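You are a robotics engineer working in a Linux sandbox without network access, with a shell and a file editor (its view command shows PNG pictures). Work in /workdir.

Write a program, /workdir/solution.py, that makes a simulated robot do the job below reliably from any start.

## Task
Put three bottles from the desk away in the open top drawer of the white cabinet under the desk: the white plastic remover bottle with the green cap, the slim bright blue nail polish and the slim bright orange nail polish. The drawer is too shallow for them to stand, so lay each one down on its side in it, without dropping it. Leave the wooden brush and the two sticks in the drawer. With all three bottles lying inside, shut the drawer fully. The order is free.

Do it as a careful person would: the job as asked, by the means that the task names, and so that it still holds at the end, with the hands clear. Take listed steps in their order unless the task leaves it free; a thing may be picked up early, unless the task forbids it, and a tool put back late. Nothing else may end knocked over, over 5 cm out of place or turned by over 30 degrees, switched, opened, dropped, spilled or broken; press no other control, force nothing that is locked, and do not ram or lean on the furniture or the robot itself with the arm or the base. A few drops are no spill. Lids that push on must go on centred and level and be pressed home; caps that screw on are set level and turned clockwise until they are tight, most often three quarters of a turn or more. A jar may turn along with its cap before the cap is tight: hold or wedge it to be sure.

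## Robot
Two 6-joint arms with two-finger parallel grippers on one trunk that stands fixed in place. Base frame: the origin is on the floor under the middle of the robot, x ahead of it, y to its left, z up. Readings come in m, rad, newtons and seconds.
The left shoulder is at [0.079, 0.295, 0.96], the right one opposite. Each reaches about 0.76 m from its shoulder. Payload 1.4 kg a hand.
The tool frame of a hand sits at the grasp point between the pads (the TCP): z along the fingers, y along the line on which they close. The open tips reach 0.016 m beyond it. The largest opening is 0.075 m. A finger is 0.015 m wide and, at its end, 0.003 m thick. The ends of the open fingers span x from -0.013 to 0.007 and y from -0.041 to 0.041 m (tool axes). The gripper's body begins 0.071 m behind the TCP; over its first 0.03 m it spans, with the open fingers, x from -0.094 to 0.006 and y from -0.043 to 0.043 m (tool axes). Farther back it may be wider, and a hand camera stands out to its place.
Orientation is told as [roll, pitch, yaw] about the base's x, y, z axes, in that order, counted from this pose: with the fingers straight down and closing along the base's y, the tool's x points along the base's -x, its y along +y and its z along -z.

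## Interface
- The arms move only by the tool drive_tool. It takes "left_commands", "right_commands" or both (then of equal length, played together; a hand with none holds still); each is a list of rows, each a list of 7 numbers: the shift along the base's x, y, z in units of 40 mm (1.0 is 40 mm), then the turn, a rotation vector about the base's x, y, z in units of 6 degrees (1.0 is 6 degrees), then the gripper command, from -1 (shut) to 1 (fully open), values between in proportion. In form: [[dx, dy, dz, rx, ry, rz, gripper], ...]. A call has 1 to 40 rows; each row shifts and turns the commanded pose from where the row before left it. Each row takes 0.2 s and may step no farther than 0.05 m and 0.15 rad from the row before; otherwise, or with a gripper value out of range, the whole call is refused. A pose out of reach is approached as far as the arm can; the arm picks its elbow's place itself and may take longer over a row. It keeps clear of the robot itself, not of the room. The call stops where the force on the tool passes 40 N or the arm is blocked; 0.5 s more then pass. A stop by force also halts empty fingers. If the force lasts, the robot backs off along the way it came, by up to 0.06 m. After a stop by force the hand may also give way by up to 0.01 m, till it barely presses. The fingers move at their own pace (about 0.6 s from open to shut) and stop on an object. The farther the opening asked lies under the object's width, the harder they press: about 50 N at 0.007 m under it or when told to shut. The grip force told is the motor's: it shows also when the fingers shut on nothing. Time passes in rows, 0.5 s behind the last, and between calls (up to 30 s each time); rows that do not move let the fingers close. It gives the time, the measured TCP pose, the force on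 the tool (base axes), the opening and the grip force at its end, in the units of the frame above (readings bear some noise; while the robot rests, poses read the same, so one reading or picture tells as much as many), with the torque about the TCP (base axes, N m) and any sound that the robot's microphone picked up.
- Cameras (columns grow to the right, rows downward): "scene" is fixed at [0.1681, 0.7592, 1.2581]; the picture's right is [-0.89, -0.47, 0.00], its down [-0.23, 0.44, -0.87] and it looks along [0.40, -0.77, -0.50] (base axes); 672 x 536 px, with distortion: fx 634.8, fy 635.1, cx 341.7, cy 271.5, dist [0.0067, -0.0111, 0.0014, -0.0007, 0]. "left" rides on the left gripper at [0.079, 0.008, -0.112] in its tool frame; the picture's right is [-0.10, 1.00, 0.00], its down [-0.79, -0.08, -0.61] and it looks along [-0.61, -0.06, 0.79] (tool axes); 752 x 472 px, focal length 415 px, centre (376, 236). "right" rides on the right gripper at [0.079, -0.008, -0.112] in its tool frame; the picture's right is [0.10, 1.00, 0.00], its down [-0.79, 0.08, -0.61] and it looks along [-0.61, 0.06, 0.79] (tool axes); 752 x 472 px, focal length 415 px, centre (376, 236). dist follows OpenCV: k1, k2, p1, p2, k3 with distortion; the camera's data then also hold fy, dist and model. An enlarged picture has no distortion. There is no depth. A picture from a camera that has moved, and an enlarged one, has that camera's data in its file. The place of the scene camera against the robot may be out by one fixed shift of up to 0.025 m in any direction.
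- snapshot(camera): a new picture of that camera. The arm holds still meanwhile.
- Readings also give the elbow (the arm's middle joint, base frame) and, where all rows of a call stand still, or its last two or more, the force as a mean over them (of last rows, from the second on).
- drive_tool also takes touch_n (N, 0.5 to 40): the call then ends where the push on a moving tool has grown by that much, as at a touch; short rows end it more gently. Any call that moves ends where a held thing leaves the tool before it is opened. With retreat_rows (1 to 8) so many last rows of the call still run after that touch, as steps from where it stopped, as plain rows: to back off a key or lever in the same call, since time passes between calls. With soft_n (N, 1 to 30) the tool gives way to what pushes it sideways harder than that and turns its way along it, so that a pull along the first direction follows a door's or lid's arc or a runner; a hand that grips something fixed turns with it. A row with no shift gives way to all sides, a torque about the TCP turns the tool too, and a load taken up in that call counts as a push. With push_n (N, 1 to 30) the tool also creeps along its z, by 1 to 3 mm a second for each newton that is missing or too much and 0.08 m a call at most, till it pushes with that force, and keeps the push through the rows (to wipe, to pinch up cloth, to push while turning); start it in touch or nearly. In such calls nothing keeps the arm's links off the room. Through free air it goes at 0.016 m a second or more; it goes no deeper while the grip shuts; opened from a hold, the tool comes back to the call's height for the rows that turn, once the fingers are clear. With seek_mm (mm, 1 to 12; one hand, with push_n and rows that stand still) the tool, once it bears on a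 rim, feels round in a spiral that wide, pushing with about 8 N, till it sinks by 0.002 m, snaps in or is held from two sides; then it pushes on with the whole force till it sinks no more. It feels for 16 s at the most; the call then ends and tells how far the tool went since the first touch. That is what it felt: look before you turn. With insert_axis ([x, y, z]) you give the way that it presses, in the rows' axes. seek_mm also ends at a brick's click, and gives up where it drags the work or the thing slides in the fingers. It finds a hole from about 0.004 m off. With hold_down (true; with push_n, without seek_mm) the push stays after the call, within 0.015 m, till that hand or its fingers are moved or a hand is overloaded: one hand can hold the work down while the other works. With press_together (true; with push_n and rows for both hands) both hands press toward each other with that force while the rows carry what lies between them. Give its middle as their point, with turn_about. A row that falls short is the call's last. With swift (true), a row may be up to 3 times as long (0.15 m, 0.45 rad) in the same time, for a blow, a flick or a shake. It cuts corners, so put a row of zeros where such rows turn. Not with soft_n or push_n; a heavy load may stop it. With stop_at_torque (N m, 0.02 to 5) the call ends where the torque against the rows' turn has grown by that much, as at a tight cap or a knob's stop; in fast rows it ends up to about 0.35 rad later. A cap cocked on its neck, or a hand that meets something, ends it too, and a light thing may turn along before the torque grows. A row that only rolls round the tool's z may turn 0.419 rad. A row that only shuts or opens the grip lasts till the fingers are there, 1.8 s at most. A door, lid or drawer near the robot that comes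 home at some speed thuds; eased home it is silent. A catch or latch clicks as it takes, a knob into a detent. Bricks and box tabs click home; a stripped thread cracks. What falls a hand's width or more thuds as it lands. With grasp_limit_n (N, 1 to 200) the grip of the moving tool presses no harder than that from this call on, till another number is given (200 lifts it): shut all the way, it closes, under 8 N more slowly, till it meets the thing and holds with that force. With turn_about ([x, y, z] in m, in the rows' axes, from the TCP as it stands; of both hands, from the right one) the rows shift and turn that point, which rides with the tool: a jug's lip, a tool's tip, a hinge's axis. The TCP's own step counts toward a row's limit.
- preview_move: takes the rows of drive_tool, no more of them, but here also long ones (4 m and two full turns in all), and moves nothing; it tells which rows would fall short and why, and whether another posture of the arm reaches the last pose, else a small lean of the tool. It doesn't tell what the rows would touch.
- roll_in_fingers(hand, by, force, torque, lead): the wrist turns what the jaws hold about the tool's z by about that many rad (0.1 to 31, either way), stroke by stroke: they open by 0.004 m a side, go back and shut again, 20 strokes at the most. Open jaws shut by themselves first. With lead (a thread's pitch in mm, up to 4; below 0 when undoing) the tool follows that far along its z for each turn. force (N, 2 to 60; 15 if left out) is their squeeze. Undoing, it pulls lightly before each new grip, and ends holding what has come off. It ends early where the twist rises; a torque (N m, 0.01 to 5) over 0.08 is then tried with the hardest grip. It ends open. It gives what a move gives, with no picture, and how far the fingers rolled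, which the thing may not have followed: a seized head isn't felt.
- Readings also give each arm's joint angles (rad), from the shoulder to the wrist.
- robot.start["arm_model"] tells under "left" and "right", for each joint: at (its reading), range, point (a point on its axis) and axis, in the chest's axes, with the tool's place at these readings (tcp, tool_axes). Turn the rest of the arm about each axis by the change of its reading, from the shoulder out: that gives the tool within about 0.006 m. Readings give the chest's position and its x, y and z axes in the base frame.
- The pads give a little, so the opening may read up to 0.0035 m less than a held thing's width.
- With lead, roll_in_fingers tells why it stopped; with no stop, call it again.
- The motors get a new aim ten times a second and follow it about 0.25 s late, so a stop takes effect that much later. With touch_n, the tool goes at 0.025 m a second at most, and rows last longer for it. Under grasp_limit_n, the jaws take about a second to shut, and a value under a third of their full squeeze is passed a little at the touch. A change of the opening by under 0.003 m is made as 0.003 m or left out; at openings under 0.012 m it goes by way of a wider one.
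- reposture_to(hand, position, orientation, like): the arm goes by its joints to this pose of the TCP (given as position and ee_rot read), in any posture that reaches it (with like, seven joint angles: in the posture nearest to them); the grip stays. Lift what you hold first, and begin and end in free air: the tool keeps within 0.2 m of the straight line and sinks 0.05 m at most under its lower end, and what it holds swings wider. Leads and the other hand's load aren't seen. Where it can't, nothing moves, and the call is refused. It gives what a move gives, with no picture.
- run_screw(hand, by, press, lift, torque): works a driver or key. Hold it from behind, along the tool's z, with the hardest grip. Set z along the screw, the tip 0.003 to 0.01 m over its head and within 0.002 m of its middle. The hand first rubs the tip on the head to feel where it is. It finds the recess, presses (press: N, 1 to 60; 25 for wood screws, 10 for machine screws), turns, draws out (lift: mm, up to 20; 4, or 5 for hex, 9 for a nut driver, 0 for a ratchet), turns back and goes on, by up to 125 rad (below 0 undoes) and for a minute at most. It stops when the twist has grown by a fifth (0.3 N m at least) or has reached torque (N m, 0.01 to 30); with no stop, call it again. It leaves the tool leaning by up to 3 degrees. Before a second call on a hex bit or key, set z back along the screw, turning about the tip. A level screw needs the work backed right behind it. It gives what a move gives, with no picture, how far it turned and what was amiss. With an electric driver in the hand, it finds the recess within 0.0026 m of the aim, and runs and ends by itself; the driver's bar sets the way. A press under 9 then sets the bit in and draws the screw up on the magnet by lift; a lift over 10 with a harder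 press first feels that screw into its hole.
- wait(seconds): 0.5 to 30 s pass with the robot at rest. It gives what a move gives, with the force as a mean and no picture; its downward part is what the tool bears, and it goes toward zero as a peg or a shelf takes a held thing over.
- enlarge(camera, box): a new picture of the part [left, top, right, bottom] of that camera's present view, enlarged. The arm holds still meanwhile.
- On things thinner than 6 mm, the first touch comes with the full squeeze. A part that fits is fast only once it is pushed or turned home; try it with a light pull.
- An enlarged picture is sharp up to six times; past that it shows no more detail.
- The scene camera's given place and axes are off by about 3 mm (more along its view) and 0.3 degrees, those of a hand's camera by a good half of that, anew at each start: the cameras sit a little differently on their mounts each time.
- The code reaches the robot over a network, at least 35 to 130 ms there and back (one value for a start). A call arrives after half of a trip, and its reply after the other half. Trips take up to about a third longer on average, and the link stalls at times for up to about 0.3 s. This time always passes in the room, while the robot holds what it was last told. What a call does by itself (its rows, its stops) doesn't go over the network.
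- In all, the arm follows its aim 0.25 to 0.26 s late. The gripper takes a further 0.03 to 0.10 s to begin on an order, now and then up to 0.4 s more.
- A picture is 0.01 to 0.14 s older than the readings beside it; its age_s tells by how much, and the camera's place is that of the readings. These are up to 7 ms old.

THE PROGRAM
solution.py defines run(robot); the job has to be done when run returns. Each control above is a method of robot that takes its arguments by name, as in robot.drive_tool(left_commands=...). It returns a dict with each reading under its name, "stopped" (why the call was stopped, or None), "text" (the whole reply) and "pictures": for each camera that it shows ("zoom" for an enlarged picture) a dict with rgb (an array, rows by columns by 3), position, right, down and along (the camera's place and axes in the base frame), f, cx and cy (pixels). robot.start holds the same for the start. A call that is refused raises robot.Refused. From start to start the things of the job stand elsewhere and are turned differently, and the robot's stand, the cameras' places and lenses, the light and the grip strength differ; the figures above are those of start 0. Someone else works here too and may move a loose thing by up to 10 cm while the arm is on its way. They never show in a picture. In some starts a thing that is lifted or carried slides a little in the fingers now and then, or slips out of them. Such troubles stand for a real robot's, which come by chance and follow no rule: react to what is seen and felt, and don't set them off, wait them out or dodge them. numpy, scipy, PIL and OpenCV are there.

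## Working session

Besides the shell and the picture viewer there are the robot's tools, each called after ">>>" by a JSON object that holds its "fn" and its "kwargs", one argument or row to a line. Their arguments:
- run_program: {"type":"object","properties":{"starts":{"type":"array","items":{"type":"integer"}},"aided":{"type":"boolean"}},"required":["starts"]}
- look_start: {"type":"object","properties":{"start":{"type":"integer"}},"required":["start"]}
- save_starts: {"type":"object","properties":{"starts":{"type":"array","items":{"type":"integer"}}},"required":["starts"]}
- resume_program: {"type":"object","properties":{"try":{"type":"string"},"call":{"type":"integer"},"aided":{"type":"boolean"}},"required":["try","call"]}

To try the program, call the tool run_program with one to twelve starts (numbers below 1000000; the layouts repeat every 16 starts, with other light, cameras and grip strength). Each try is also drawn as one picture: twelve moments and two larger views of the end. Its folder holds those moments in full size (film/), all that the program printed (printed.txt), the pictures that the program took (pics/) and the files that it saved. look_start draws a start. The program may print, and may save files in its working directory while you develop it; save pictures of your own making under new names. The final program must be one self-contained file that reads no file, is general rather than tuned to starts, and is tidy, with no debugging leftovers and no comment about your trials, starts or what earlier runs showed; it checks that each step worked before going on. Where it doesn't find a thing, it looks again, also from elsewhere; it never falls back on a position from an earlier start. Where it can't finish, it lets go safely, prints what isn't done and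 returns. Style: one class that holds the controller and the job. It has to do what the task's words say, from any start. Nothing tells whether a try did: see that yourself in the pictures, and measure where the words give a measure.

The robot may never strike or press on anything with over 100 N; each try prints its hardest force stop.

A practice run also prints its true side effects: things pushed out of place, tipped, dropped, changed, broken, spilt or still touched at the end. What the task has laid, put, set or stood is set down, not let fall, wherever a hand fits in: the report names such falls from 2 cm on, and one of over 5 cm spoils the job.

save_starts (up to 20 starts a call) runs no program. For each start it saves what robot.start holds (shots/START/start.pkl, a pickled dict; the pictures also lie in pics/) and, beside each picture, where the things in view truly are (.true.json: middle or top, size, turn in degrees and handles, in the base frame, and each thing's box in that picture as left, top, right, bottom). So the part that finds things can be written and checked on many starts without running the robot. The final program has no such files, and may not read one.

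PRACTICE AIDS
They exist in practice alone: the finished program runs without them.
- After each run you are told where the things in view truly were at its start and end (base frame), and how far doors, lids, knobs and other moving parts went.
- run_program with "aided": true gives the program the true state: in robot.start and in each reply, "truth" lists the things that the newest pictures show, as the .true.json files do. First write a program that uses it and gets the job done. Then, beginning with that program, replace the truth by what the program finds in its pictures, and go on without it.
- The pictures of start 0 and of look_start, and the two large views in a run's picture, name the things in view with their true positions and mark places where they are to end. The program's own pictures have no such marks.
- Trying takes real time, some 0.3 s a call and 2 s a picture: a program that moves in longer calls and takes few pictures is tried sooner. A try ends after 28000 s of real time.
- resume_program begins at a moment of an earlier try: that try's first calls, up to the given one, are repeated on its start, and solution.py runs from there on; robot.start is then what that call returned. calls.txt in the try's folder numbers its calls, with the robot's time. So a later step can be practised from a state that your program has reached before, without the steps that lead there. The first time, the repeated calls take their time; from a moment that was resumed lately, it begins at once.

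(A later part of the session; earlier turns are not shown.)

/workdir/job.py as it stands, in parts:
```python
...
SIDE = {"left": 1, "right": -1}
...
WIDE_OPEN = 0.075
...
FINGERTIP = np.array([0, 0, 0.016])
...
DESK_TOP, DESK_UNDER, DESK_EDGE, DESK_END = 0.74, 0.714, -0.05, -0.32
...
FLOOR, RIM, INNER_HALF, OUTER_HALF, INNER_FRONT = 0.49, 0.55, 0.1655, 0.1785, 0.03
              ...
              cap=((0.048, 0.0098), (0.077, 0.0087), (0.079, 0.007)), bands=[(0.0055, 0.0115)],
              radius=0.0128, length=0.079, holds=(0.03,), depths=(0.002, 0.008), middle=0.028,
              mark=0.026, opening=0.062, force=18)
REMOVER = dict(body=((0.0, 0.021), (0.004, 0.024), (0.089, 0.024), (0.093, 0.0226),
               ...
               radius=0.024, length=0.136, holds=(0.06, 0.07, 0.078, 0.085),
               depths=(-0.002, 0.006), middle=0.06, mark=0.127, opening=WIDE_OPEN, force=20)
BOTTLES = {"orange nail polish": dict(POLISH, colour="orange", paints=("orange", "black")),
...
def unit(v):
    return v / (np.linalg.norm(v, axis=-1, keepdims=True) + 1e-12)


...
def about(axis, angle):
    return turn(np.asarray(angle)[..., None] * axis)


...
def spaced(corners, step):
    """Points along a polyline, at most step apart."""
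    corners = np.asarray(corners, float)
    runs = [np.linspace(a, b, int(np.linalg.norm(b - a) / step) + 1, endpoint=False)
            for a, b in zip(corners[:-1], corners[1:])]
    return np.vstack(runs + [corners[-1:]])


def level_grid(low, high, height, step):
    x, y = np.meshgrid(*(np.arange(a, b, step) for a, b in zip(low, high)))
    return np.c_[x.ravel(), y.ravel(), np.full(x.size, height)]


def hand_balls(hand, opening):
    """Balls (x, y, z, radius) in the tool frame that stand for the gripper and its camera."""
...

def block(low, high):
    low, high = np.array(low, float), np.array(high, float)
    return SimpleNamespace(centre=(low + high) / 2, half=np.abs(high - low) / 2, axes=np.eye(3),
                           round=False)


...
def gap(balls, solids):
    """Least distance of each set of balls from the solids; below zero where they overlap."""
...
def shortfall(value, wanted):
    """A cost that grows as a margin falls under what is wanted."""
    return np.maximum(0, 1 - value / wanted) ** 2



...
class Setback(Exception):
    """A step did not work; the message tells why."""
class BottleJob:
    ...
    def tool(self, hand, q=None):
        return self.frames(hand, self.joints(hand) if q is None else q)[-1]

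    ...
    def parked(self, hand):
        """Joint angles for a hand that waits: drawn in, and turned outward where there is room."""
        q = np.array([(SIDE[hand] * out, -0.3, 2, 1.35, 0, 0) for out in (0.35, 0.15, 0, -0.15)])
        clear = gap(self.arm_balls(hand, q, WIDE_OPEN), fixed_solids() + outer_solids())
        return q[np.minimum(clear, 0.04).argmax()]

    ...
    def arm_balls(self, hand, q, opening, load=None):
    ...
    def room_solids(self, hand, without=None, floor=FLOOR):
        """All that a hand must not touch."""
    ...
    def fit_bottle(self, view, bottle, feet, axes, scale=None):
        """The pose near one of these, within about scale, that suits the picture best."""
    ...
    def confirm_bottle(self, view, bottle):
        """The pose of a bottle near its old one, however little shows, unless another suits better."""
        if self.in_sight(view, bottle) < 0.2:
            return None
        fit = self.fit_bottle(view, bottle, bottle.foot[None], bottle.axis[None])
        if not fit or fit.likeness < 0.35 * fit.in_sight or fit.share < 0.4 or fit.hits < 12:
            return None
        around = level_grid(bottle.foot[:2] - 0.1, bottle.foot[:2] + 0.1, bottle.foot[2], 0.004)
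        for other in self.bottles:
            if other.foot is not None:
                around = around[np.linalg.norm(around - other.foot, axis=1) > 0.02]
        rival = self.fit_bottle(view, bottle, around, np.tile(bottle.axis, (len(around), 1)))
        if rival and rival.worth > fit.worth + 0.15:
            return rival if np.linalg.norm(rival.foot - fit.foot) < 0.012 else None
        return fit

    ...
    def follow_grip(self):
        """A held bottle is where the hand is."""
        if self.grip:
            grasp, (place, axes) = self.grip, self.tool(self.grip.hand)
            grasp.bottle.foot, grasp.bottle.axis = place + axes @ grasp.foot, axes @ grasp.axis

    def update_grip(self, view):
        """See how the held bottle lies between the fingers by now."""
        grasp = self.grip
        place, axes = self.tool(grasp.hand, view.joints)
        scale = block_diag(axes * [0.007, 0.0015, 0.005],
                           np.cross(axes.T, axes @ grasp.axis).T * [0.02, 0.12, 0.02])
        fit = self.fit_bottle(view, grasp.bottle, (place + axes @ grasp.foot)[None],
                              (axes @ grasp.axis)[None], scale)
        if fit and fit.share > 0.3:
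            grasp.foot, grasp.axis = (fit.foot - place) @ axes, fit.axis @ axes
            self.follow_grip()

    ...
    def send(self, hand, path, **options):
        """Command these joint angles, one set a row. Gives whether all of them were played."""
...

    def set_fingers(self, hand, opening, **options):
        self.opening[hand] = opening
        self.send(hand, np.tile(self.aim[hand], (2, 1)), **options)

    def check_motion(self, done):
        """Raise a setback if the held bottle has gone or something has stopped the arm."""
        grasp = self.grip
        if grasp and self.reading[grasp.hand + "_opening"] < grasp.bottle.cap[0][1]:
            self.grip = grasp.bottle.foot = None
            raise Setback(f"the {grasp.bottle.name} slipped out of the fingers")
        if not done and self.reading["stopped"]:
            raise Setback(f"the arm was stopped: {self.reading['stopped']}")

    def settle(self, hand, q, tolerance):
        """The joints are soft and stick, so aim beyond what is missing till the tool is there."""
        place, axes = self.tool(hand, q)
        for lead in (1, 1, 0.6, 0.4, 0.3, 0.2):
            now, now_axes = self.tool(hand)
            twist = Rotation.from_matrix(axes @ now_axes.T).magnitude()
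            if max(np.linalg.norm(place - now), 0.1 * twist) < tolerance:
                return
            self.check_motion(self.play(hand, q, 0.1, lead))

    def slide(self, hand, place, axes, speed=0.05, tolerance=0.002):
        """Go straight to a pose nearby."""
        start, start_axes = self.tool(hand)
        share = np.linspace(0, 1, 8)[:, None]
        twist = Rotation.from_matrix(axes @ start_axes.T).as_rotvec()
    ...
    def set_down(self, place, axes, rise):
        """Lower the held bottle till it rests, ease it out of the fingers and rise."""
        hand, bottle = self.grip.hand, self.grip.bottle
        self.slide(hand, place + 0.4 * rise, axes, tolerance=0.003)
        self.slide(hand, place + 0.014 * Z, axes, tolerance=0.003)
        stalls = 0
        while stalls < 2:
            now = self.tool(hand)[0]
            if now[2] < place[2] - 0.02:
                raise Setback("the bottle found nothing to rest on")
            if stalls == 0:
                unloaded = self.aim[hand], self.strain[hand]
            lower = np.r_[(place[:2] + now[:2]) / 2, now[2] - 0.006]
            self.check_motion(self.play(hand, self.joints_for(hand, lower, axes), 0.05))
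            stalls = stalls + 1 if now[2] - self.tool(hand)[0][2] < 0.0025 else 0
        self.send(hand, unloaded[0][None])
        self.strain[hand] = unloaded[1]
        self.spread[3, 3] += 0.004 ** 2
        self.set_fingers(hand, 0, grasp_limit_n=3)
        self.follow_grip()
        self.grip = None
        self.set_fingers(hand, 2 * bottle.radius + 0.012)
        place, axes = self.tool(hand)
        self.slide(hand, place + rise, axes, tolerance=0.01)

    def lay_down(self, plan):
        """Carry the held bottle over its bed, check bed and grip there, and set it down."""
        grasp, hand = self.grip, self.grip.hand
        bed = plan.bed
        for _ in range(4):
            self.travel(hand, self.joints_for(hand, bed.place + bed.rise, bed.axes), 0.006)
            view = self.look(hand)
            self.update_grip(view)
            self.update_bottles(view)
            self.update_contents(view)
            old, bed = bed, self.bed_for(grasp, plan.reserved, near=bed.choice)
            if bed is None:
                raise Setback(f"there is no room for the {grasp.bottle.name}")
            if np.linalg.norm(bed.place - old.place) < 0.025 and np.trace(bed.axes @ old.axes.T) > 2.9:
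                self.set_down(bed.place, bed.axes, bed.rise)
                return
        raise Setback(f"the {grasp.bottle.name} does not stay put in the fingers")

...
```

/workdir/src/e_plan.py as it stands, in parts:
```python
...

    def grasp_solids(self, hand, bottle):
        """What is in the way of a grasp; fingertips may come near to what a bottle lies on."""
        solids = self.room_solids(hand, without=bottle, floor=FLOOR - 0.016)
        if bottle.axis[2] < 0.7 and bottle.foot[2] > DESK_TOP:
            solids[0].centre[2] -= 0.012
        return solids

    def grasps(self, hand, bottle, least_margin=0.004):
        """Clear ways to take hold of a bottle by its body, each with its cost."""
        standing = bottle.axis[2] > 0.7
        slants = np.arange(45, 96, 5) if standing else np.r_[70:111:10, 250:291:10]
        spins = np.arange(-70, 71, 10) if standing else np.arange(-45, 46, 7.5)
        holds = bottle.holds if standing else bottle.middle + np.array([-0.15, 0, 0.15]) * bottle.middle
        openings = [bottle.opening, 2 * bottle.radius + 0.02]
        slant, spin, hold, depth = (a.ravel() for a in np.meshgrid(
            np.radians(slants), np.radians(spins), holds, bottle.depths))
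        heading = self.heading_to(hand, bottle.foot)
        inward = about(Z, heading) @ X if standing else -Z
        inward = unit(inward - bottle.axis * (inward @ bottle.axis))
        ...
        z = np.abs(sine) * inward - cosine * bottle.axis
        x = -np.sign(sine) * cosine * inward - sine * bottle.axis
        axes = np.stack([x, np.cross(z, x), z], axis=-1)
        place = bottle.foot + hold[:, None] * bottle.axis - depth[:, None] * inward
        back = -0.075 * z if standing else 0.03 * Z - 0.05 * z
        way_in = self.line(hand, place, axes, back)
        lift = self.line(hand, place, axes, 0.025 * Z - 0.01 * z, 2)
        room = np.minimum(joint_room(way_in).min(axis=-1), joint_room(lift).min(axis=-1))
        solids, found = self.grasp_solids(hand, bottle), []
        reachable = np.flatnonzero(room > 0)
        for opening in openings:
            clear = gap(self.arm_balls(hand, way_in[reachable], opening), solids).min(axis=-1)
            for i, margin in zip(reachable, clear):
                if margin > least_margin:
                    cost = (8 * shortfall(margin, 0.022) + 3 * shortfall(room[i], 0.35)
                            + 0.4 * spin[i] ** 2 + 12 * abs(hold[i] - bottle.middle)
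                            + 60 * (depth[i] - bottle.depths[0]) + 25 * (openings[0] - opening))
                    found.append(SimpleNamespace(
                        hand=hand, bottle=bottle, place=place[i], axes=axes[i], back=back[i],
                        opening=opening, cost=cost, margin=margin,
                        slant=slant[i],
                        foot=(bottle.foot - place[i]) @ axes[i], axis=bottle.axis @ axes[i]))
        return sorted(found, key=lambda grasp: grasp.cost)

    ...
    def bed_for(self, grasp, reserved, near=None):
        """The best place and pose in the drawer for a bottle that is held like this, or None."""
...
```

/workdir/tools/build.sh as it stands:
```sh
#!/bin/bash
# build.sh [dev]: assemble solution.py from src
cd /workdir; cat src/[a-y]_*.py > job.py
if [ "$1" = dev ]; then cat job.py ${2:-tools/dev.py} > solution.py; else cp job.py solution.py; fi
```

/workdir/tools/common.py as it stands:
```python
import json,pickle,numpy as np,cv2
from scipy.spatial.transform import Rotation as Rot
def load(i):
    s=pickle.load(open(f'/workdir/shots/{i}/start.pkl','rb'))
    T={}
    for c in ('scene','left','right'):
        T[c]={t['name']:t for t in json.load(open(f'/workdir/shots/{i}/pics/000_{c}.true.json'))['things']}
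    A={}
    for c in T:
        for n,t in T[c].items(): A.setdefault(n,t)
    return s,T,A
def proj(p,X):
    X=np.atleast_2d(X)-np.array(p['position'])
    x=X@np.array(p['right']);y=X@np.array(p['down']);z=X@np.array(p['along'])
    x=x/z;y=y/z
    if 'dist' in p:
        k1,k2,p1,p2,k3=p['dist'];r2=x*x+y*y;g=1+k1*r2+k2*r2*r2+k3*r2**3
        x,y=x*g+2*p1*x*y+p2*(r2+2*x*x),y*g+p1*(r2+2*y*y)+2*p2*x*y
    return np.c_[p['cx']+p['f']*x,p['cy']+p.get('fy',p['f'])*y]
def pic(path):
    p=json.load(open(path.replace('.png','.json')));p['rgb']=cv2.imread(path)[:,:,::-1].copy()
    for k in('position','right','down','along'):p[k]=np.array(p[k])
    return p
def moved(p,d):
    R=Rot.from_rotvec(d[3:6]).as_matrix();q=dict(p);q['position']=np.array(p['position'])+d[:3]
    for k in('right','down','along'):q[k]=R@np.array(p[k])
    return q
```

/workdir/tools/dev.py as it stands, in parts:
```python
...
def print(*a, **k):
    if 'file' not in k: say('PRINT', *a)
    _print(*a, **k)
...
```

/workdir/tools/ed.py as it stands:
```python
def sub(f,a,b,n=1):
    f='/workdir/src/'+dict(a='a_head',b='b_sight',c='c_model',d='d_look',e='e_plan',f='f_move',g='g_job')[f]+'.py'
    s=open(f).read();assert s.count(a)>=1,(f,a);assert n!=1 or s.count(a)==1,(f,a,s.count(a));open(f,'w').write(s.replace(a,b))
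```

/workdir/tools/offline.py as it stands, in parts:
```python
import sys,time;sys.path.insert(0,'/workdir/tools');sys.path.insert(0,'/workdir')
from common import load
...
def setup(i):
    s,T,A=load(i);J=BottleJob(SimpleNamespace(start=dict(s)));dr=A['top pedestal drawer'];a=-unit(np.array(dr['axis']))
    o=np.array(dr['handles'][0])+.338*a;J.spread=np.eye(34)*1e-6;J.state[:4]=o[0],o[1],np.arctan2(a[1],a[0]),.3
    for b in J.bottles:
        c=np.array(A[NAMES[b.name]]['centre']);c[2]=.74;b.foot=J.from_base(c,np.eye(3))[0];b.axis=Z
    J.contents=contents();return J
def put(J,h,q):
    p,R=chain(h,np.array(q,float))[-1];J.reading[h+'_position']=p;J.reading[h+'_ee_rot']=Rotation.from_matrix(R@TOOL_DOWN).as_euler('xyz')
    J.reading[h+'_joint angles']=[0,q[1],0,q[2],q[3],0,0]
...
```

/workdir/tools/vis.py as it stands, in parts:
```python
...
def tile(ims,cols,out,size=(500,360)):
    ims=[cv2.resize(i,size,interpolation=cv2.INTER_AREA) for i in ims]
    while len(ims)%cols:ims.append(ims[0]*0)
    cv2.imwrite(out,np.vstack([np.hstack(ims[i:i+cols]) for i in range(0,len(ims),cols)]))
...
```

```bash
cd /workdir/tools && export OMP_NUM_THREADS=1 OPENBLAS_NUM_THREADS=1 && cp -r ../src /tmp/src_014 && python - <<'E'
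from ed import sub
# resting pose
sub('a','''def block(low, high):''','''def at_rest(bottle):
    """Foot and axis of a bottle that has settled, standing or lying, on what is under it."""
    mark = bottle.foot + bottle.mark * bottle.axis
    on_desk = mark[0] > DESK_EDGE - 0.005 and mark[2] > DESK_UNDER
    standing = bottle.axis[2] > 0.7
    axis = Z if standing else unit(bottle.axis * [1, 1, 0])
    mark[2] = (DESK_TOP if on_desk else FLOOR) + (bottle.mark if standing else bottle.radius)
    return mark - bottle.mark * axis, axis


def block(low, high):''')
sub('a','depths=(0.002, 0.008), middle=0.028,\n              mark=0.026,','depths=(0.002, 0.008, 0.011),\n              middle=0.028, mark=0.026,')
sub('a','depths=(-0.002, 0.006), middle=0.06, mark=0.127, opening=WIDE_OPEN, force=20)','depths=(-0.002, 0.006, 0.011), middle=0.06, mark=0.127, opening=WIDE_OPEN,\n               force=20)')
sub('d','''        fit = self.fit_bottle(view, bottle, bottle.foot[None], bottle.axis[None])
        if not fit or fit.likeness < 0.35 * fit.in_sight or fit.share < 0.4 or fit.hits < 12:
            return None
        around = level_grid(bottle.foot[:2] - 0.1, bottle.foot[:2] + 0.1, bottle.foot[2], 0.004)
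''','''        foot, axis = at_rest(bottle)
        fit = self.fit_bottle(view, bottle, foot[None], axis[None])
        if (not fit or fit.hits < 12 or fit.share < 0.3
                or fit.likeness < (0.85 - min(fit.share, 0.8)) * fit.in_sight):
            return None
        around = level_grid(foot[:2] - 0.1, foot[:2] + 0.1, foot[2], 0.004)
''')
sub('d','around, np.tile(bottle.axis, (len(around), 1)))','around, np.tile(axis, (len(around), 1)))')
sub('d','''    def update_grip(self, view):''','''    def end_grip(self):
        """A bottle that has left the hand is taken to rest under it, till a picture tells better."""
        self.follow_grip()
        bottle, self.grip = self.grip.bottle, None
        bottle.foot, bottle.axis = at_rest(bottle)

    def update_grip(self, view):''')
sub('f','self.grip = grasp.bottle.foot = None','self.end_grip()')
sub('f','''        place, axes = self.tool(hand, q)
        for lead in (1, 1, 0.6, 0.4, 0.3, 0.2):
            now, now_axes = self.tool(hand)
            twist = Rotation.from_matrix(axes @ now_axes.T).magnitude()
            if max(np.linalg.norm(place - now), 0.1 * twist) < tolerance:
                return
''','''        place, axes = self.tool(hand, q)
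        unloaded, misses = (self.aim[hand], self.strain[hand]), []
        for lead in (1, 1, 0.6, 0.4, 0.3, 0.2):
            now, now_axes = self.tool(hand)
            twist = Rotation.from_matrix(axes @ now_axes.T).magnitude()
            if max(np.linalg.norm(place - now), 0.1 * twist) < tolerance:
                return
            misses.append(place - now)
            if len(misses) > 2 and min(misses[-3:] @ unit(misses[-1])) > max(tolerance, 0.007):
                self.ease_off(hand, *unloaded)
                raise Setback("something is in the way of the arm")
''')
sub('f','''    def set_fingers(''','''    def ease_off(self, hand, aim, strain):
        """Stop pressing on something: go back to an earlier aim."""
        self.send(hand, spaced([self.aim[hand], aim], 0.04))
        self.strain[hand] = strain

    def set_fingers(''')
sub('g','''        self.send(hand, unloaded[0][None])
        self.strain[hand] = unloaded[1]
        self.spread[3, 3] += 0.004 ** 2
        self.set_fingers(hand, 0, grasp_limit_n=3)
        self.follow_grip()
        self.grip = None
''','''        self.ease_off(hand, *unloaded)
        self.spread[3, 3] += 0.004 ** 2
        if self.tool(hand)[0][2] > place[2] + 0.014:
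            raise Setback(f"something is in the way of the {bottle.name}")
        self.set_fingers(hand, 0, grasp_limit_n=3)
        self.end_grip()
''')
sub('g','''            old, bed = bed, self.bed_for(grasp, plan.reserved, near=bed.choice)
''','''            old = bed
            bed = self.bed_for(grasp, plan.reserved, old.choice) or self.bed_for(grasp, [], old.choice)
''')
sub('e','''    def grasp_solids(self, hand, bottle):
        """What is in the way of a grasp; fingertips may come near to what a bottle lies on."""
        solids = self.room_solids(hand, without=bottle, floor=FLOOR - 0.016)
        if bottle.axis[2] < 0.7 and bottle.foot[2] > DESK_TOP:
            solids[0].centre[2] -= 0.012
        return solids
''','''    def grasp_margins(self, hand, bottle, ways, opening):
        """Clearance along each way to a bottle; fingertips may come near to what it lies on."""
        balls, solids = self.arm_balls(hand, ways, opening), self.room_solids(hand, without=bottle)
        margins = gap(balls, solids).min(axis=-1)
        if bottle.axis[2] < 0.7:
            clear = np.flatnonzero(margins > 0.001)
            balls[:, :, np.flatnonzero(hand_balls(hand, opening)[:, 2] > -0.012), 2] += 0.014
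            margins[clear] = gap(balls[clear], solids).min(axis=-1)
        return margins
''')
sub('e','np.r_[70:111:10, 250:291:10]','np.r_[50:131:10, 230:311:10]')
sub('e','''        solids, found = self.grasp_solids(hand, bottle), []
        reachable = np.flatnonzero(room > 0)
        for opening in openings:
            clear = gap(self.arm_balls(hand, way_in[reachable], opening), solids).min(axis=-1)
            for i, margin in zip(reachable, clear):
''','''        reachable, found = np.flatnonzero(room > 0), []
        for opening in openings:
            margins = self.grasp_margins(hand, bottle, way_in[reachable], opening)
            for i, margin in zip(reachable, margins):
''')
sub('e','''                            + 60 * (depth[i] - bottle.depths[0]) + 25 * (openings[0] - opening))''','''                            + 60 * (depth[i] - bottle.depths[0]) + 25 * (openings[0] - opening)
                            + 40 * shortfall(FINGERTIP[2] - depth[i], 0.008))''')
E
./build.sh dev; cat > /tmp/ly.py <<'E'
import sys;sys.path.insert(0,'/workdir/tools')
from offline import *
for i in map(int,sys.argv[1:]):
  for k in(0,2):
    J=setup(i)
    for h in SIDE:put(J,h,J.parked(h))
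    b=J.bottles[k];c=b.foot.copy();J.bottles=[b];J.planning=True;o=[]
    for a in range(0,360,45):
        b.axis=about(Z,np.radians(a))@X;b.foot=c+b.radius*Z-b.middle*b.axis+[.02,0,0];t=time.time()
        g=sorted(J.grasps('left',b)+J.grasps('right',b),key=lambda g:g.cost)
        o.append(f'{g[0].hand[0]}{np.degrees(g[0].slant):.0f}/{g[0].cost:.1f}' if g else '-')
    print(i,b.name[:3],*o,round(time.time()-t,1),flush=True)
E
(python /tmp/ly.py 0 1 2 > /tmp/o1.txt & python /tmp/ly.py 4 6 5 > /tmp/o2.txt; wait; cat /tmp/o1.txt /tmp/o2.txt)
```

```text
0 ora l130/0.5 l130/0.5 l310/1.5 l310/0.5 l310/0.5 l310/0.5 l130/1.5 l130/0.5 0.3
0 rem l130/0.1 l130/0.8 l300/7.2 l310/0.5 l310/0.1 l310/0.8 l120/7.2 l130/0.5 0.1
1 ora l130/0.5 l130/7.4 l310/8.8 l310/0.5 l310/0.5 l310/7.4 l130/8.8 l130/0.5 0.1
1 rem l130/1.2 l130/6.8 l310/8.6 l310/1.0 l310/1.2 l310/6.8 l130/8.6 l130/1.0 0.1
2 ora r130/2.1 r130/1.8 - l310/8.8 r310/2.1 r310/1.8 - l130/8.8 0.2
2 rem l130/0.1 l130/2.0 l310/3.5 l310/0.1 l310/0.1 l310/2.0 l130/3.5 l130/0.1 0.2
4 ora - - - - - - - - 0.0
4 rem - - - - - - - - 0.0
6 ora r130/2.1 r130/1.8 - l310/8.8 r310/2.1 r310/1.8 - l130/8.8 0.3
6 rem - - - - - - - - 0.0
5 ora r130/0.5 r130/0.5 r130/0.5 r90/0.6 r310/0.5 r310/0.5 r310/0.5 r270/0.6 0.9
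5 rem r130/0.1 r130/0.1 r130/0.1 r270/0.8 r310/0.1 r310/0.1 r310/0.1 r90/0.8 0.8
```

```bash
cd /workdir/tools && export OMP_NUM_THREADS=1 OPENBLAS_NUM_THREADS=1 && python - <<'E'
from ed import sub
sub('e','np.r_[50:131:10, 230:311:10]','np.r_[30:151:10, 210:331:10]')
sub('e','''        spread = np.array([0.015, 0.02, 0.2, 0.1, 0.12])
''','''        if grasp.axis[2] > 0.3:
            low[3], high[3] = -high[3], 0
        spread = np.array([0.015, 0.02, 0.2, 0.1, 0.12])
''')
E
./build.sh dev; (python /tmp/ly.py 0 1 2 > /tmp/o1.txt & python /tmp/ly.py 4 6 > /tmp/o2.txt; wait; cat /tmp/o1.txt /tmp/o2.txt);  (python offline.py 0 4 6 > /tmp/o1.txt & python offline.py 9 15 13 > /tmp/o2.txt; wait; cat /tmp/o1.txt /tmp/o2.txt)
```

```text
0 ora l150/0.4 l150/0.4 l320/1.1 l320/0.4 l330/0.4 l330/0.4 l140/1.1 l140/0.4 0.5
0 rem l130/0.1 l140/0.5 l300/7.2 l320/0.1 l310/0.1 l320/0.5 l120/7.2 l140/0.1 0.3
1 ora l150/0.4 l150/1.6 l320/7.5 l320/0.4 l330/0.4 l330/1.6 l140/7.5 l140/0.4 0.3
1 rem l140/0.0 l140/1.1 l310/8.6 l320/0.5 l320/0.0 l320/1.1 l130/8.6 l140/0.5 0.2
2 ora r150/0.4 r140/0.4 - l320/0.4 r330/0.4 r320/0.4 - l140/0.4 0.4
2 rem l150/0.0 r150/0.4 l320/1.3 l320/0.0 l330/0.0 r330/0.4 l140/1.3 l140/0.0 0.4
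4 ora l150/0.4 r150/3.0 - l330/2.3 l330/0.4 r330/3.0 - l150/2.3 0.1
4 rem - - - - - - - - 0.0
6 ora r150/0.4 r140/0.4 - l320/0.4 r330/0.4 r320/0.4 - l140/0.4 0.5
6 rem - - - - - - - - 0.0
 0 oL c 1.2 s80 gm21 r0.37 (-221, -59, -85) m19 L62 | bL c 1.6 s75 gm20 r0.53 ( -72, -77,-123) m20 L62 | rL c 0.9 s70 gm24 r0.72 ( -70,  35,-121) m19 L62 29
 4 oR c 1.5 s90 gm23 r0.36 (-214,-100,  92) m18 L62 | bR c 2.6 s85 gm22 r0.43 (-207,   4,  -4) m16 L62 | rL c 5.9 s75 gm18 r0.10 ( -78, -14,  84) m20 L62 16
 6 oR c 1.0 s80 gm21 r0.55 (-218,-102,  86) m19 L62 | bR c 1.5 s75 gm20 r0.63 (-219,   3, -64) m16 L62 | rR c 7.8 s80 gm 6 r0.07 ( -53, -68, 121) m19 L62 15
 9 oR c 1.2 s90 gm23 r0.34 (-217, -95,  92) m19 L62 | bR c 2.0 s85 gm22 r0.48 ( -77, -96, 111) m21 L62 | rL c 7.2 s80 gm 6 r0.11 ( -62,  35,-125) m20 L62 17
15 oR c 1.5 s90 gm23 r0.36 (-215, -99,  92) m19 L62 | bR c 2.7 s80 gm19 r0.44 (-207,   3, -14) m17 L62 | rL c 3.7 s75 gm21 r0.71 ( -79,  -1,  88) m19 L62 24
13 oR c 2.1 s90 gm23 r0.30 (-213,-100,  96) m17 L62 | bL c 2.3 s80 gm19 r0.41 (-216, -14,  41) m15 L62 | rL c 2.4 s75 gm20 r0.77 ( -63,  31,-133) m19 L62 25
```

>>> {"fn": "run_program", "kwargs": {
  "starts": [1600,48017,320002,7779,910004,565,123462,2407,64008,777769,3018,250011]
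}}

```text
start 1600: the program ran to its end; ended at 388 s after 122 calls; force stops 0; side effects: none; picture: runs/017_start1600/film.png
truly, at the start (base frame, m): tangerine nail polish middle [0.58, 0.135, 0.769], turned -90.0 degrees; top pedestal drawer inside top [0.543, 0.12, 0.49], turned -90.0 degrees; cobalt nail polish middle [0.63, 0.07, 0.769], turned -90.0 degrees; polish remover bottle middle [0.664, 0.224, 0.806], turned -57.0 degrees; top pedestal drawer middle [0.483, 0.12, 0.503], slid to 0.3 (shut 0.0, open 0.455); tangerine nail polish brush cap middle [0.58, 0.135, 0.783], turned -90.0 degrees; lid middle [0.664, 0.224, 0.867], turned -57.0 degrees; cobalt nail polish brush cap middle [0.63, 0.07, 0.783], turned -90.0 degrees
truly, at the end (base frame, m): top pedestal drawer middle [0.783, 0.12, 0.503], slid to -0.0 (shut 0.0, open 0.455)
truly, parts that move: top pedestal drawer slides from 0 (shut) to 455 (open) mm: 300 at the start, -0 to 300.1 on the way, -0 at the end; magnifier lens turns from 0 (shut) to 80 (open) degrees: 0 at the start, 0 to 0 on the way, 0 at the end; dryer switch turns from -11 (shut) to 11 (open) degrees: -11 at the start, -11 to -11 on the way, -11 at the end; dryer fan turns from 0 (shut) to 360 (open) degrees: 0 at the start, 0 to 0 on the way, 0 at the end; shaker switch turns from -11 (shut) to 11 (open) degrees: -11 at the start, -11 to -11 on the way, -11 at the end; middle pedestal drawer slides from 0 (shut) to 455 (open) mm: 0 at the start, 0 to 0 on the way, 0 at the end

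start 48017: the program ran to its end; ended at 392 s after 132 calls; force stops 0; side effects: none; picture: runs/017_start48017/film.png
truly, at the start (base frame, m): tangerine nail polish middle [0.63, 0.085, 0.769], turned -90.0 degrees; top pedestal drawer inside top [0.593, 0.07, 0.49], turned -90.0 degrees; cobalt nail polish middle [0.68, 0.02, 0.769], turned -90.0 degrees; polish remover bottle middle [0.694, 0.183, 0.806], turned 9.0 degrees; top pedestal drawer middle [0.533, 0.07, 0.503], slid to 0.3 (shut 0.0, open 0.455); tangerine nail polish brush cap middle [0.63, 0.085, 0.783], turned -90.0 degrees; lid middle [0.694, 0.183, 0.867], turned 9.0 degrees
truly, at the end (base frame, m): top pedestal drawer middle [0.833, 0.07, 0.503], slid to -0.0 (shut 0.0, open 0.455); top chest drawer middle [0.15, -0.742, 0.81], slid to -0.0 (shut 0.0, open 0.343)
truly, parts that move: top pedestal drawer slides from 0 (shut) to 455 (open) mm: 300 at the start, 0 to 300 on the way, -0 at the end; middle pedestal drawer slides from 0 (shut) to 455 (open) mm: 0 at the start, 0 to 0 on the way, 0 at the end; top chest drawer slides from 0 (shut) to 343 (open) mm: -0 at the start, -0 to -0 on the way, -0 at the end

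start 320002: the program ran to its end; ended at 835 s after 228 calls; force stops 0; side effects: none; picture: runs/017_start320002/film.png
truly, at the start (base frame, m): tangerine nail polish middle [0.63, -0.015, 0.769], turned -90.0 degrees; top pedestal drawer inside top [0.593, -0.03, 0.49], turned -90.0 degrees; cobalt nail polish middle [0.68, -0.08, 0.769], turned -90.0 degrees; polish remover bottle middle [0.628, 0.066, 0.806], turned -27.0 degrees; top pedestal drawer middle [0.533, -0.03, 0.503], slid to 0.3 (shut 0.0, open 0.455); lid middle [0.628, 0.066, 0.867], turned -27.0 degrees; tangerine nail polish brush cap middle [0.63, -0.015, 0.783], turned -90.0 degrees; cobalt nail polish brush cap middle [0.68, -0.08, 0.783], turned -90.0 degrees
truly, at the end (base frame, m): tangerine nail polish middle [0.63, -0.015, 0.769], turned -90.0 degrees; top pedestal drawer inside top [0.593, -0.03, 0.49], turned -90.0 degrees; cobalt nail polish middle [0.68, -0.08, 0.769], turned -90.0 degrees; polish remover bottle middle [0.635, 0.062, 0.806], turned -27.0 degrees; top pedestal drawer middle [0.533, -0.03, 0.503], slid to 0.3 (shut 0.0, open 0.455)
truly, parts that move: top pedestal drawer slides from 0 (shut) to 455 (open) mm: 300 at the start, 300 to 300 on the way, 300 at the end
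Trying again: the bottle found nothing to rest on.
Trying again: the bottle found nothing to rest on.
Trying again: the orange nail polish is no longer where it was.
Trying again: the orange nail polish is no longer where it was.
Trying again: the orange nail polish is no longer where it was.
Trying again: the orange nail polish is no longer where it was.
Giving up: the orange nail polish is no longer where it was.
Not done: the orange nail polish is not known to lie in the drawer.
Not done: the blue nail polish is not known to lie in the drawer.
Not done: the remover bottle is not known to lie in the drawer.
Not done: the drawer is not shut.

start 7779: the program ran to its end; ended at 390 s after 128 calls; force stops 0; side effects: none; picture: runs/017_start7779/film.png
truly, at the start (base frame, m): tangerine nail polish middle [0.58, 0.085, 0.769], turned -90.0 degrees; top pedestal drawer inside top [0.543, 0.07, 0.49], turned -90.0 degrees; cobalt nail polish middle [0.63, 0.02, 0.769], turned -90.0 degrees; polish remover bottle middle [0.644, 0.157, 0.806], turned 76.0 degrees; top pedestal drawer middle [0.483, 0.07, 0.503], slid to 0.3 (shut 0.0, open 0.455); lid middle [0.644, 0.157, 0.867], turned 76.0 degrees; tangerine nail polish brush cap middle [0.58, 0.085, 0.783], turned -90.0 degrees; cobalt nail polish brush cap middle [0.63, 0.02, 0.783], turned -90.0 degrees
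truly, at the end (base frame, m): top pedestal drawer middle [0.783, 0.07, 0.503], slid to -0.0 (shut 0.0, open 0.455); top chest drawer middle [0.1, -0.742, 0.81], slid to -0.0 (shut 0.0, open 0.343)
truly, parts that move: top pedestal drawer slides from 0 (shut) to 455 (open) mm: 300 at the start, -0 to 300 on the way, -0 at the end; top chest drawer slides from 0 (shut) to 343 (open) mm: -0 at the start, -0 to -0 on the way, -0 at the end; magnifier lens turns from 0 (shut) to 80 (open) degrees: 0 at the start, 0 to 0 on the way, 0 at the end; shaker switch turns from -11 (shut) to 11 (open) degrees: -11 at the start, -11 to -11 on the way, -11 at the end; middle pedestal drawer slides from 0 (shut) to 455 (open) mm: 0 at the start, 0 to 0 on the way, 0 at the end

start 910004: the program ran to its end; ended at 355 s after 118 calls; force stops 0; side effects: none; picture: runs/017_start910004/film.png
truly, at the start (base frame, m): tangerine nail polish middle [0.68, 0.035, 0.769], turned -90.0 degrees; top pedestal drawer inside top [0.643, 0.02, 0.49], turned -90.0 degrees; cobalt nail polish middle [0.73, -0.03, 0.769], turned -90.0 degrees; polish remover bottle middle [0.79, 0.092, 0.806], turned 143.0 degrees; top pedestal drawer middle [0.583, 0.02, 0.503], slid to 0.3 (shut 0.0, open 0.455); tangerine nail polish brush cap middle [0.68, 0.035, 0.783], turned -90.0 degrees
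truly, at the end (base frame, m): top pedestal drawer middle [0.883, 0.02, 0.503], slid to -0.0 (shut 0.0, open 0.455)
truly, parts that move: top pedestal drawer slides from 0 (shut) to 455 (open) mm: 300 at the start, -0 to 300 on the way, -0 at the end; magnifier lens turns from 0 (shut) to 80 (open) degrees: 0 at the start, 0 to 0 on the way, 0 at the end; shaker switch turns from -11 (shut) to 11 (open) degrees: -11 at the start, -11 to -11 on the way, -11 at the end; middle pedestal drawer slides from 0 (shut) to 455 (open) mm: 0 at the start, 0 to 0 on the way, 0 at the end; shaker cup slides from -8 (shut) to 8 (open) mm: 0 at the start, 0 to 0 on the way, 0 at the end

start 565: the program ran to its end; ended at 373 s after 127 calls; force stops 0; side effects: none; picture: runs/017_start565/film.png
truly, at the start (base frame, m): tangerine nail polish middle [0.506, -0.315, 0.769], turned -135.0 degrees; top pedestal drawer inside top [0.469, -0.299, 0.49], turned -135.0 degrees; cobalt nail polish middle [0.495, -0.396, 0.769], turned -135.0 degrees; polish remover bottle middle [0.585, -0.276, 0.806], turned 124.0 degrees; top pedestal drawer middle [0.426, -0.256, 0.503], slid to 0.3 (shut 0.0, open 0.455); cobalt nail polish brush cap middle [0.495, -0.396, 0.783], turned -135.0 degrees; tangerine nail polish brush cap middle [0.506, -0.315, 0.783], turned -135.0 degrees; lid middle [0.585, -0.276, 0.867], turned 124.0 degrees; water jug middle [0.566, -0.636, 0.812], turned -135.0 degrees; magnifier lens middle [0.598, -0.774, 0.89], turned to 0.0 degrees (shut 0.0, open 80.0); soak bowl middle [0.693, -0.537, 0.765], turned -135.0 degrees
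truly, at the end (base frame, m): tangerine nail polish middle [0.468, -0.463, 0.503], turned -50.0 degrees; cobalt nail polish middle [0.727, -0.484, 0.503], turned -39.0 degrees; top pedestal drawer middle [0.638, -0.469, 0.503], slid to -0.0 (shut 0.0, open 0.455)
truly, parts that move: top pedestal drawer slides from 0 (shut) to 455 (open) mm: 300 at the start, 0 to 300 on the way, -0 at the end; magnifier lens turns from 0 (shut) to 80 (open) degrees: 0 at the start, 0 to 0 on the way, 0 at the end; middle pedestal drawer slides from 0 (shut) to 455 (open) mm: 0 at the start, 0 to 0 on the way, 0 at the end; shaker switch turns from -11 (shut) to 11 (open) degrees: -11 at the start, -11 to -11 on the way, -11 at the end

start 123462: the program ran to its end; ended at 366 s after 129 calls; force stops 0; side effects: none; picture: runs/017_start123462/film.png
truly, at the start (base frame, m): tangerine nail polish middle [0.63, -0.015, 0.769], turned -90.0 degrees; top pedestal drawer inside top [0.593, -0.03, 0.49], turned -90.0 degrees; cobalt nail polish middle [0.68, -0.08, 0.769], turned -90.0 degrees; polish remover bottle middle [0.773, -0.019, 0.806], turned -86.0 degrees; top pedestal drawer middle [0.533, -0.03, 0.503], slid to 0.3 (shut 0.0, open 0.455); tangerine nail polish brush cap middle [0.63, -0.015, 0.783], turned -90.0 degrees; cobalt nail polish brush cap middle [0.68, -0.08, 0.783], turned -90.0 degrees
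truly, at the end (base frame, m): tangerine nail polish middle [0.714, -0.135, 0.503], turned -3.0 degrees; cobalt nail polish middle [0.715, -0.019, 0.503], turned -158.0 degrees; polish remover bottle middle [0.86, 0.001, 0.514], turned -167.0 degrees; top pedestal drawer middle [0.833, -0.03, 0.503], slid to -0.0 (shut 0.0, open 0.455)
truly, parts that move: top pedestal drawer slides from 0 (shut) to 455 (open) mm: 300 at the start, -0 to 300 on the way, -0 at the end; magnifier lens turns from 0 (shut) to 80 (open) degrees: 0 at the start, 0 to 0 on the way, 0 at the end; shaker switch turns from -11 (shut) to 11 (open) degrees: -11 at the start, -11 to -11 on the way, -11 at the end; middle pedestal drawer slides from 0 (shut) to 455 (open) mm: 0 at the start, 0 to 0 on the way, 0 at the end; shaker cup slides from -8 (shut) to 8 (open) mm: 0 at the start, 0 to 0 on the way, 0 at the end; dryer switch turns from -11 (shut) to 11 (open) degrees: -11 at the start, -11 to -11 on the way, -11 at the end

start 2407: the program ran to its end; ended at 674 s after 153 calls; force stops 0; side effects: none; picture: runs/017_start2407/film.png
truly, at the start (base frame, m): tangerine nail polish middle [0.63, 0.085, 0.769], turned -90.0 degrees; top pedestal drawer inside top [0.593, 0.07, 0.49], turned -90.0 degrees; cobalt nail polish middle [0.68, 0.02, 0.769], turned -90.0 degrees; polish remover bottle middle [0.689, 0.295, 0.806], turned 89.0 degrees; top pedestal drawer middle [0.533, 0.07, 0.503], slid to 0.3 (shut 0.0, open 0.455); tangerine nail polish brush cap middle [0.63, 0.085, 0.783], turned -90.0 degrees; lid middle [0.689, 0.295, 0.867], turned 89.0 degrees; cobalt nail polish brush cap middle [0.68, 0.02, 0.783], turned -90.0 degrees
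truly, at the end (base frame, m): tangerine nail polish middle [0.63, 0.085, 0.769], turned -90.0 degrees; top pedestal drawer inside top [0.593, 0.07, 0.49], turned -90.0 degrees; cobalt nail polish middle [0.68, 0.02, 0.769], turned -90.0 degrees; polish remover bottle middle [0.689, 0.295, 0.806], turned 89.0 degrees; top pedestal drawer middle [0.533, 0.07, 0.503], slid to 0.3 (shut 0.0, open 0.455)
truly, parts that move: top pedestal drawer slides from 0 (shut) to 455 (open) mm: 300 at the start, 300 to 300 on the way, 300 at the end
Trying again: the remover bottle is no longer where it was.
Trying again: the remover bottle is no longer where it was.
Trying again: the remover bottle is no longer where it was.
Trying again: the remover bottle is no longer where it was.
Trying again: the remover bottle is no longer where it was.
Trying again: the remover bottle is no longer where it was.
Giving up: the remover bottle is no longer where it was.
Not done: the orange nail polish is not known to lie in the drawer.
Not done: the blue nail polish is not known to lie in the drawer.
Not done: the remover bottle is not known to lie in the drawer.
Not done: the drawer is not shut.

start 64008: the program ran to its end; ended at 401 s after 134 calls; force stops 0; side effects: none; picture: runs/017_start64008/film.png
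truly, at the start (base frame, m): tangerine nail polish middle [0.58, 0.035, 0.769], turned -90.0 degrees; top pedestal drawer inside top [0.543, 0.02, 0.49], turned -90.0 degrees; cobalt nail polish middle [0.63, -0.03, 0.769], turned -90.0 degrees; polish remover bottle middle [0.716, 0.129, 0.806], turned -134.0 degrees; top pedestal drawer middle [0.483, 0.02, 0.503], slid to 0.3 (shut 0.0, open 0.455); tangerine nail polish brush cap middle [0.58, 0.035, 0.783], turned -90.0 degrees; cobalt nail polish brush cap middle [0.63, -0.03, 0.783], turned -90.0 degrees; lid middle [0.716, 0.129, 0.867], turned -134.0 degrees
truly, at the end (base frame, m): top pedestal drawer middle [0.783, 0.02, 0.503], slid to -0.0 (shut 0.0, open 0.455)
truly, parts that move: top pedestal drawer slides from 0 (shut) to 455 (open) mm: 300 at the start, -0 to 300 on the way, -0 at the end; magnifier lens turns from 0 (shut) to 80 (open) degrees: 0 at the start, 0 to 0 on the way, 0 at the end; shaker switch turns from -11 (shut) to 11 (open) degrees: -11 at the start, -11 to -11 on the way, -11 at the end; middle pedestal drawer slides from 0 (shut) to 455 (open) mm: 0 at the start, 0 to 0 on the way, 0 at the end; dryer switch turns from -11 (shut) to 11 (open) degrees: -11 at the start, -11 to -11 on the way, -11 at the end; dryer fan turns from 0 (shut) to 360 (open) degrees: 0 at the start, 0 to 0 on the way, 0 at the end

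start 777769: the program ran to its end; ended at 450 s after 169 calls; force stops 0; side effects: none; picture: runs/017_start777769/film.png
truly, at the start (base frame, m): tangerine nail polish middle [0.63, 0.085, 0.769], turned -90.0 degrees; top pedestal drawer inside top [0.593, 0.07, 0.49], turned -90.0 degrees; cobalt nail polish middle [0.68, 0.02, 0.769], turned -90.0 degrees; polish remover bottle middle [0.801, 0.108, 0.806], turned -106.0 degrees; top pedestal drawer middle [0.533, 0.07, 0.503], slid to 0.3 (shut 0.0, open 0.455); tangerine nail polish brush cap middle [0.63, 0.085, 0.783], turned -90.0 degrees; cobalt nail polish brush cap middle [0.68, 0.02, 0.783], turned -90.0 degrees
truly, at the end (base frame, m): top pedestal drawer middle [0.833, 0.07, 0.503], slid to -0.0 (shut 0.0, open 0.455); top chest drawer middle [0.15, -0.742, 0.81], slid to -0.0 (shut 0.0, open 0.343)
truly, parts that move: top pedestal drawer slides from 0 (shut) to 455 (open) mm: 300 at the start, -0 to 300 on the way, -0 at the end; top chest drawer slides from 0 (shut) to 343 (open) mm: -0 at the start, -0 to -0 on the way, -0 at the end; magnifier lens turns from 0 (shut) to 80 (open) degrees: 0 at the start, 0 to 0 on the way, 0 at the end; shaker switch turns from -11 (shut) to 11 (open) degrees: -11 at the start, -11 to -11 on the way, -11 at the end; middle pedestal drawer slides from 0 (shut) to 455 (open) mm: 0 at the start, 0 to 0 on the way, 0 at the end; dryer switch turns from -11 (shut) to 11 (open) degrees: -11 at the start, -11 to -11 on the way, -11 at the end; dryer fan turns from 0 (shut) to 360 (open) degrees: 0 at the start, 0 to 0 on the way, 0 at the end; shaker cup slides from -8 (shut) to 8 (open) mm: 0 at the start, 0 to 0 on the way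, 0 at the end
Trying again: there is no clear way for the arm.

start 3018: the program ran to its end; ended at 371 s after 127 calls; force stops 0; side effects: none; picture: runs/017_start3018/film.png
truly, at the start (base frame, m): tangerine nail polish middle [0.63, -0.015, 0.769], turned -90.0 degrees; top pedestal drawer inside top [0.593, -0.03, 0.49], turned -90.0 degrees; cobalt nail polish middle [0.68, -0.08, 0.769], turned -90.0 degrees; polish remover bottle middle [0.714, 0.043, 0.806], turned -76.0 degrees; top pedestal drawer middle [0.533, -0.03, 0.503], slid to 0.3 (shut 0.0, open 0.455); tangerine nail polish brush cap middle [0.63, -0.015, 0.783], turned -90.0 degrees; cobalt nail polish brush cap middle [0.68, -0.08, 0.783], turned -90.0 degrees; lid middle [0.714, 0.043, 0.867], turned -76.0 degrees
truly, at the end (base frame, m): tangerine nail polish middle [0.719, -0.142, 0.503], turned -2.0 degrees; polish remover bottle middle [0.866, 0.002, 0.514], turned -170.0 degrees; top pedestal drawer middle [0.833, -0.03, 0.503], slid to -0.0 (shut 0.0, open 0.455)
truly, parts that move: top pedestal drawer slides from 0 (shut) to 455 (open) mm: 300 at the start, -0 to 300 on the way, -0 at the end; magnifier lens turns from 0 (shut) to 80 (open) degrees: 0 at the start, 0 to 0 on the way, 0 at the end; shaker switch turns from -11 (shut) to 11 (open) degrees: -11 at the start, -11 to -11 on the way, -11 at the end; middle pedestal drawer slides from 0 (shut) to 455 (open) mm: 0 at the start, 0 to 0 on the way, 0 at the end; dryer switch turns from -11 (shut) to 11 (open) degrees: -11 at the start, -11 to -11 on the way, -11 at the end

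start 250011: the program ran to its end; ended at 382 s after 122 calls; force stops 0; side effects: none; picture: runs/017_start250011/film.png
truly, at the start (base frame, m): tangerine nail polish middle [0.63, 0.085, 0.769], turned -90.0 degrees; top pedestal drawer inside top [0.593, 0.07, 0.49], turned -90.0 degrees; cobalt nail polish middle [0.68, 0.02, 0.769], turned -90.0 degrees; polish remover bottle middle [0.745, 0.222, 0.806], turned 92.0 degrees; top pedestal drawer middle [0.533, 0.07, 0.503], slid to 0.3 (shut 0.0, open 0.455); tangerine nail polish brush cap middle [0.63, 0.085, 0.783], turned -90.0 degrees
truly, at the end (base frame, m): top pedestal drawer middle [0.833, 0.07, 0.503], slid to -0.0 (shut 0.0, open 0.455); top chest drawer middle [0.15, -0.742, 0.81], slid to -0.0 (shut 0.0, open 0.343)
truly, parts that move: top pedestal drawer slides from 0 (shut) to 455 (open) mm: 300 at the start, -0 to 300 on the way, -0 at the end; top chest drawer slides from 0 (shut) to 343 (open) mm: -0 at the start, -0 to -0 on the way, -0 at the end; magnifier lens turns from 0 (shut) to 80 (open) degrees: 0 at the start, 0 to 0 on the way, 0 at the end; shaker switch turns from -11 (shut) to 11 (open) degrees: -11 at the start, -11 to -11 on the way, -11 at the end; middle pedestal drawer slides from 0 (shut) to 455 (open) mm: 0 at the start, 0 to 0 on the way, 0 at the end; dryer switch turns from -11 (shut) to 11 (open) degrees: -11 at the start, -11 to -11 on the way, -11 at the end; dryer fan turns from 0 (shut) to 360 (open) degrees: 0 at the start, 0 to 0 on the way, 0 at the end
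```

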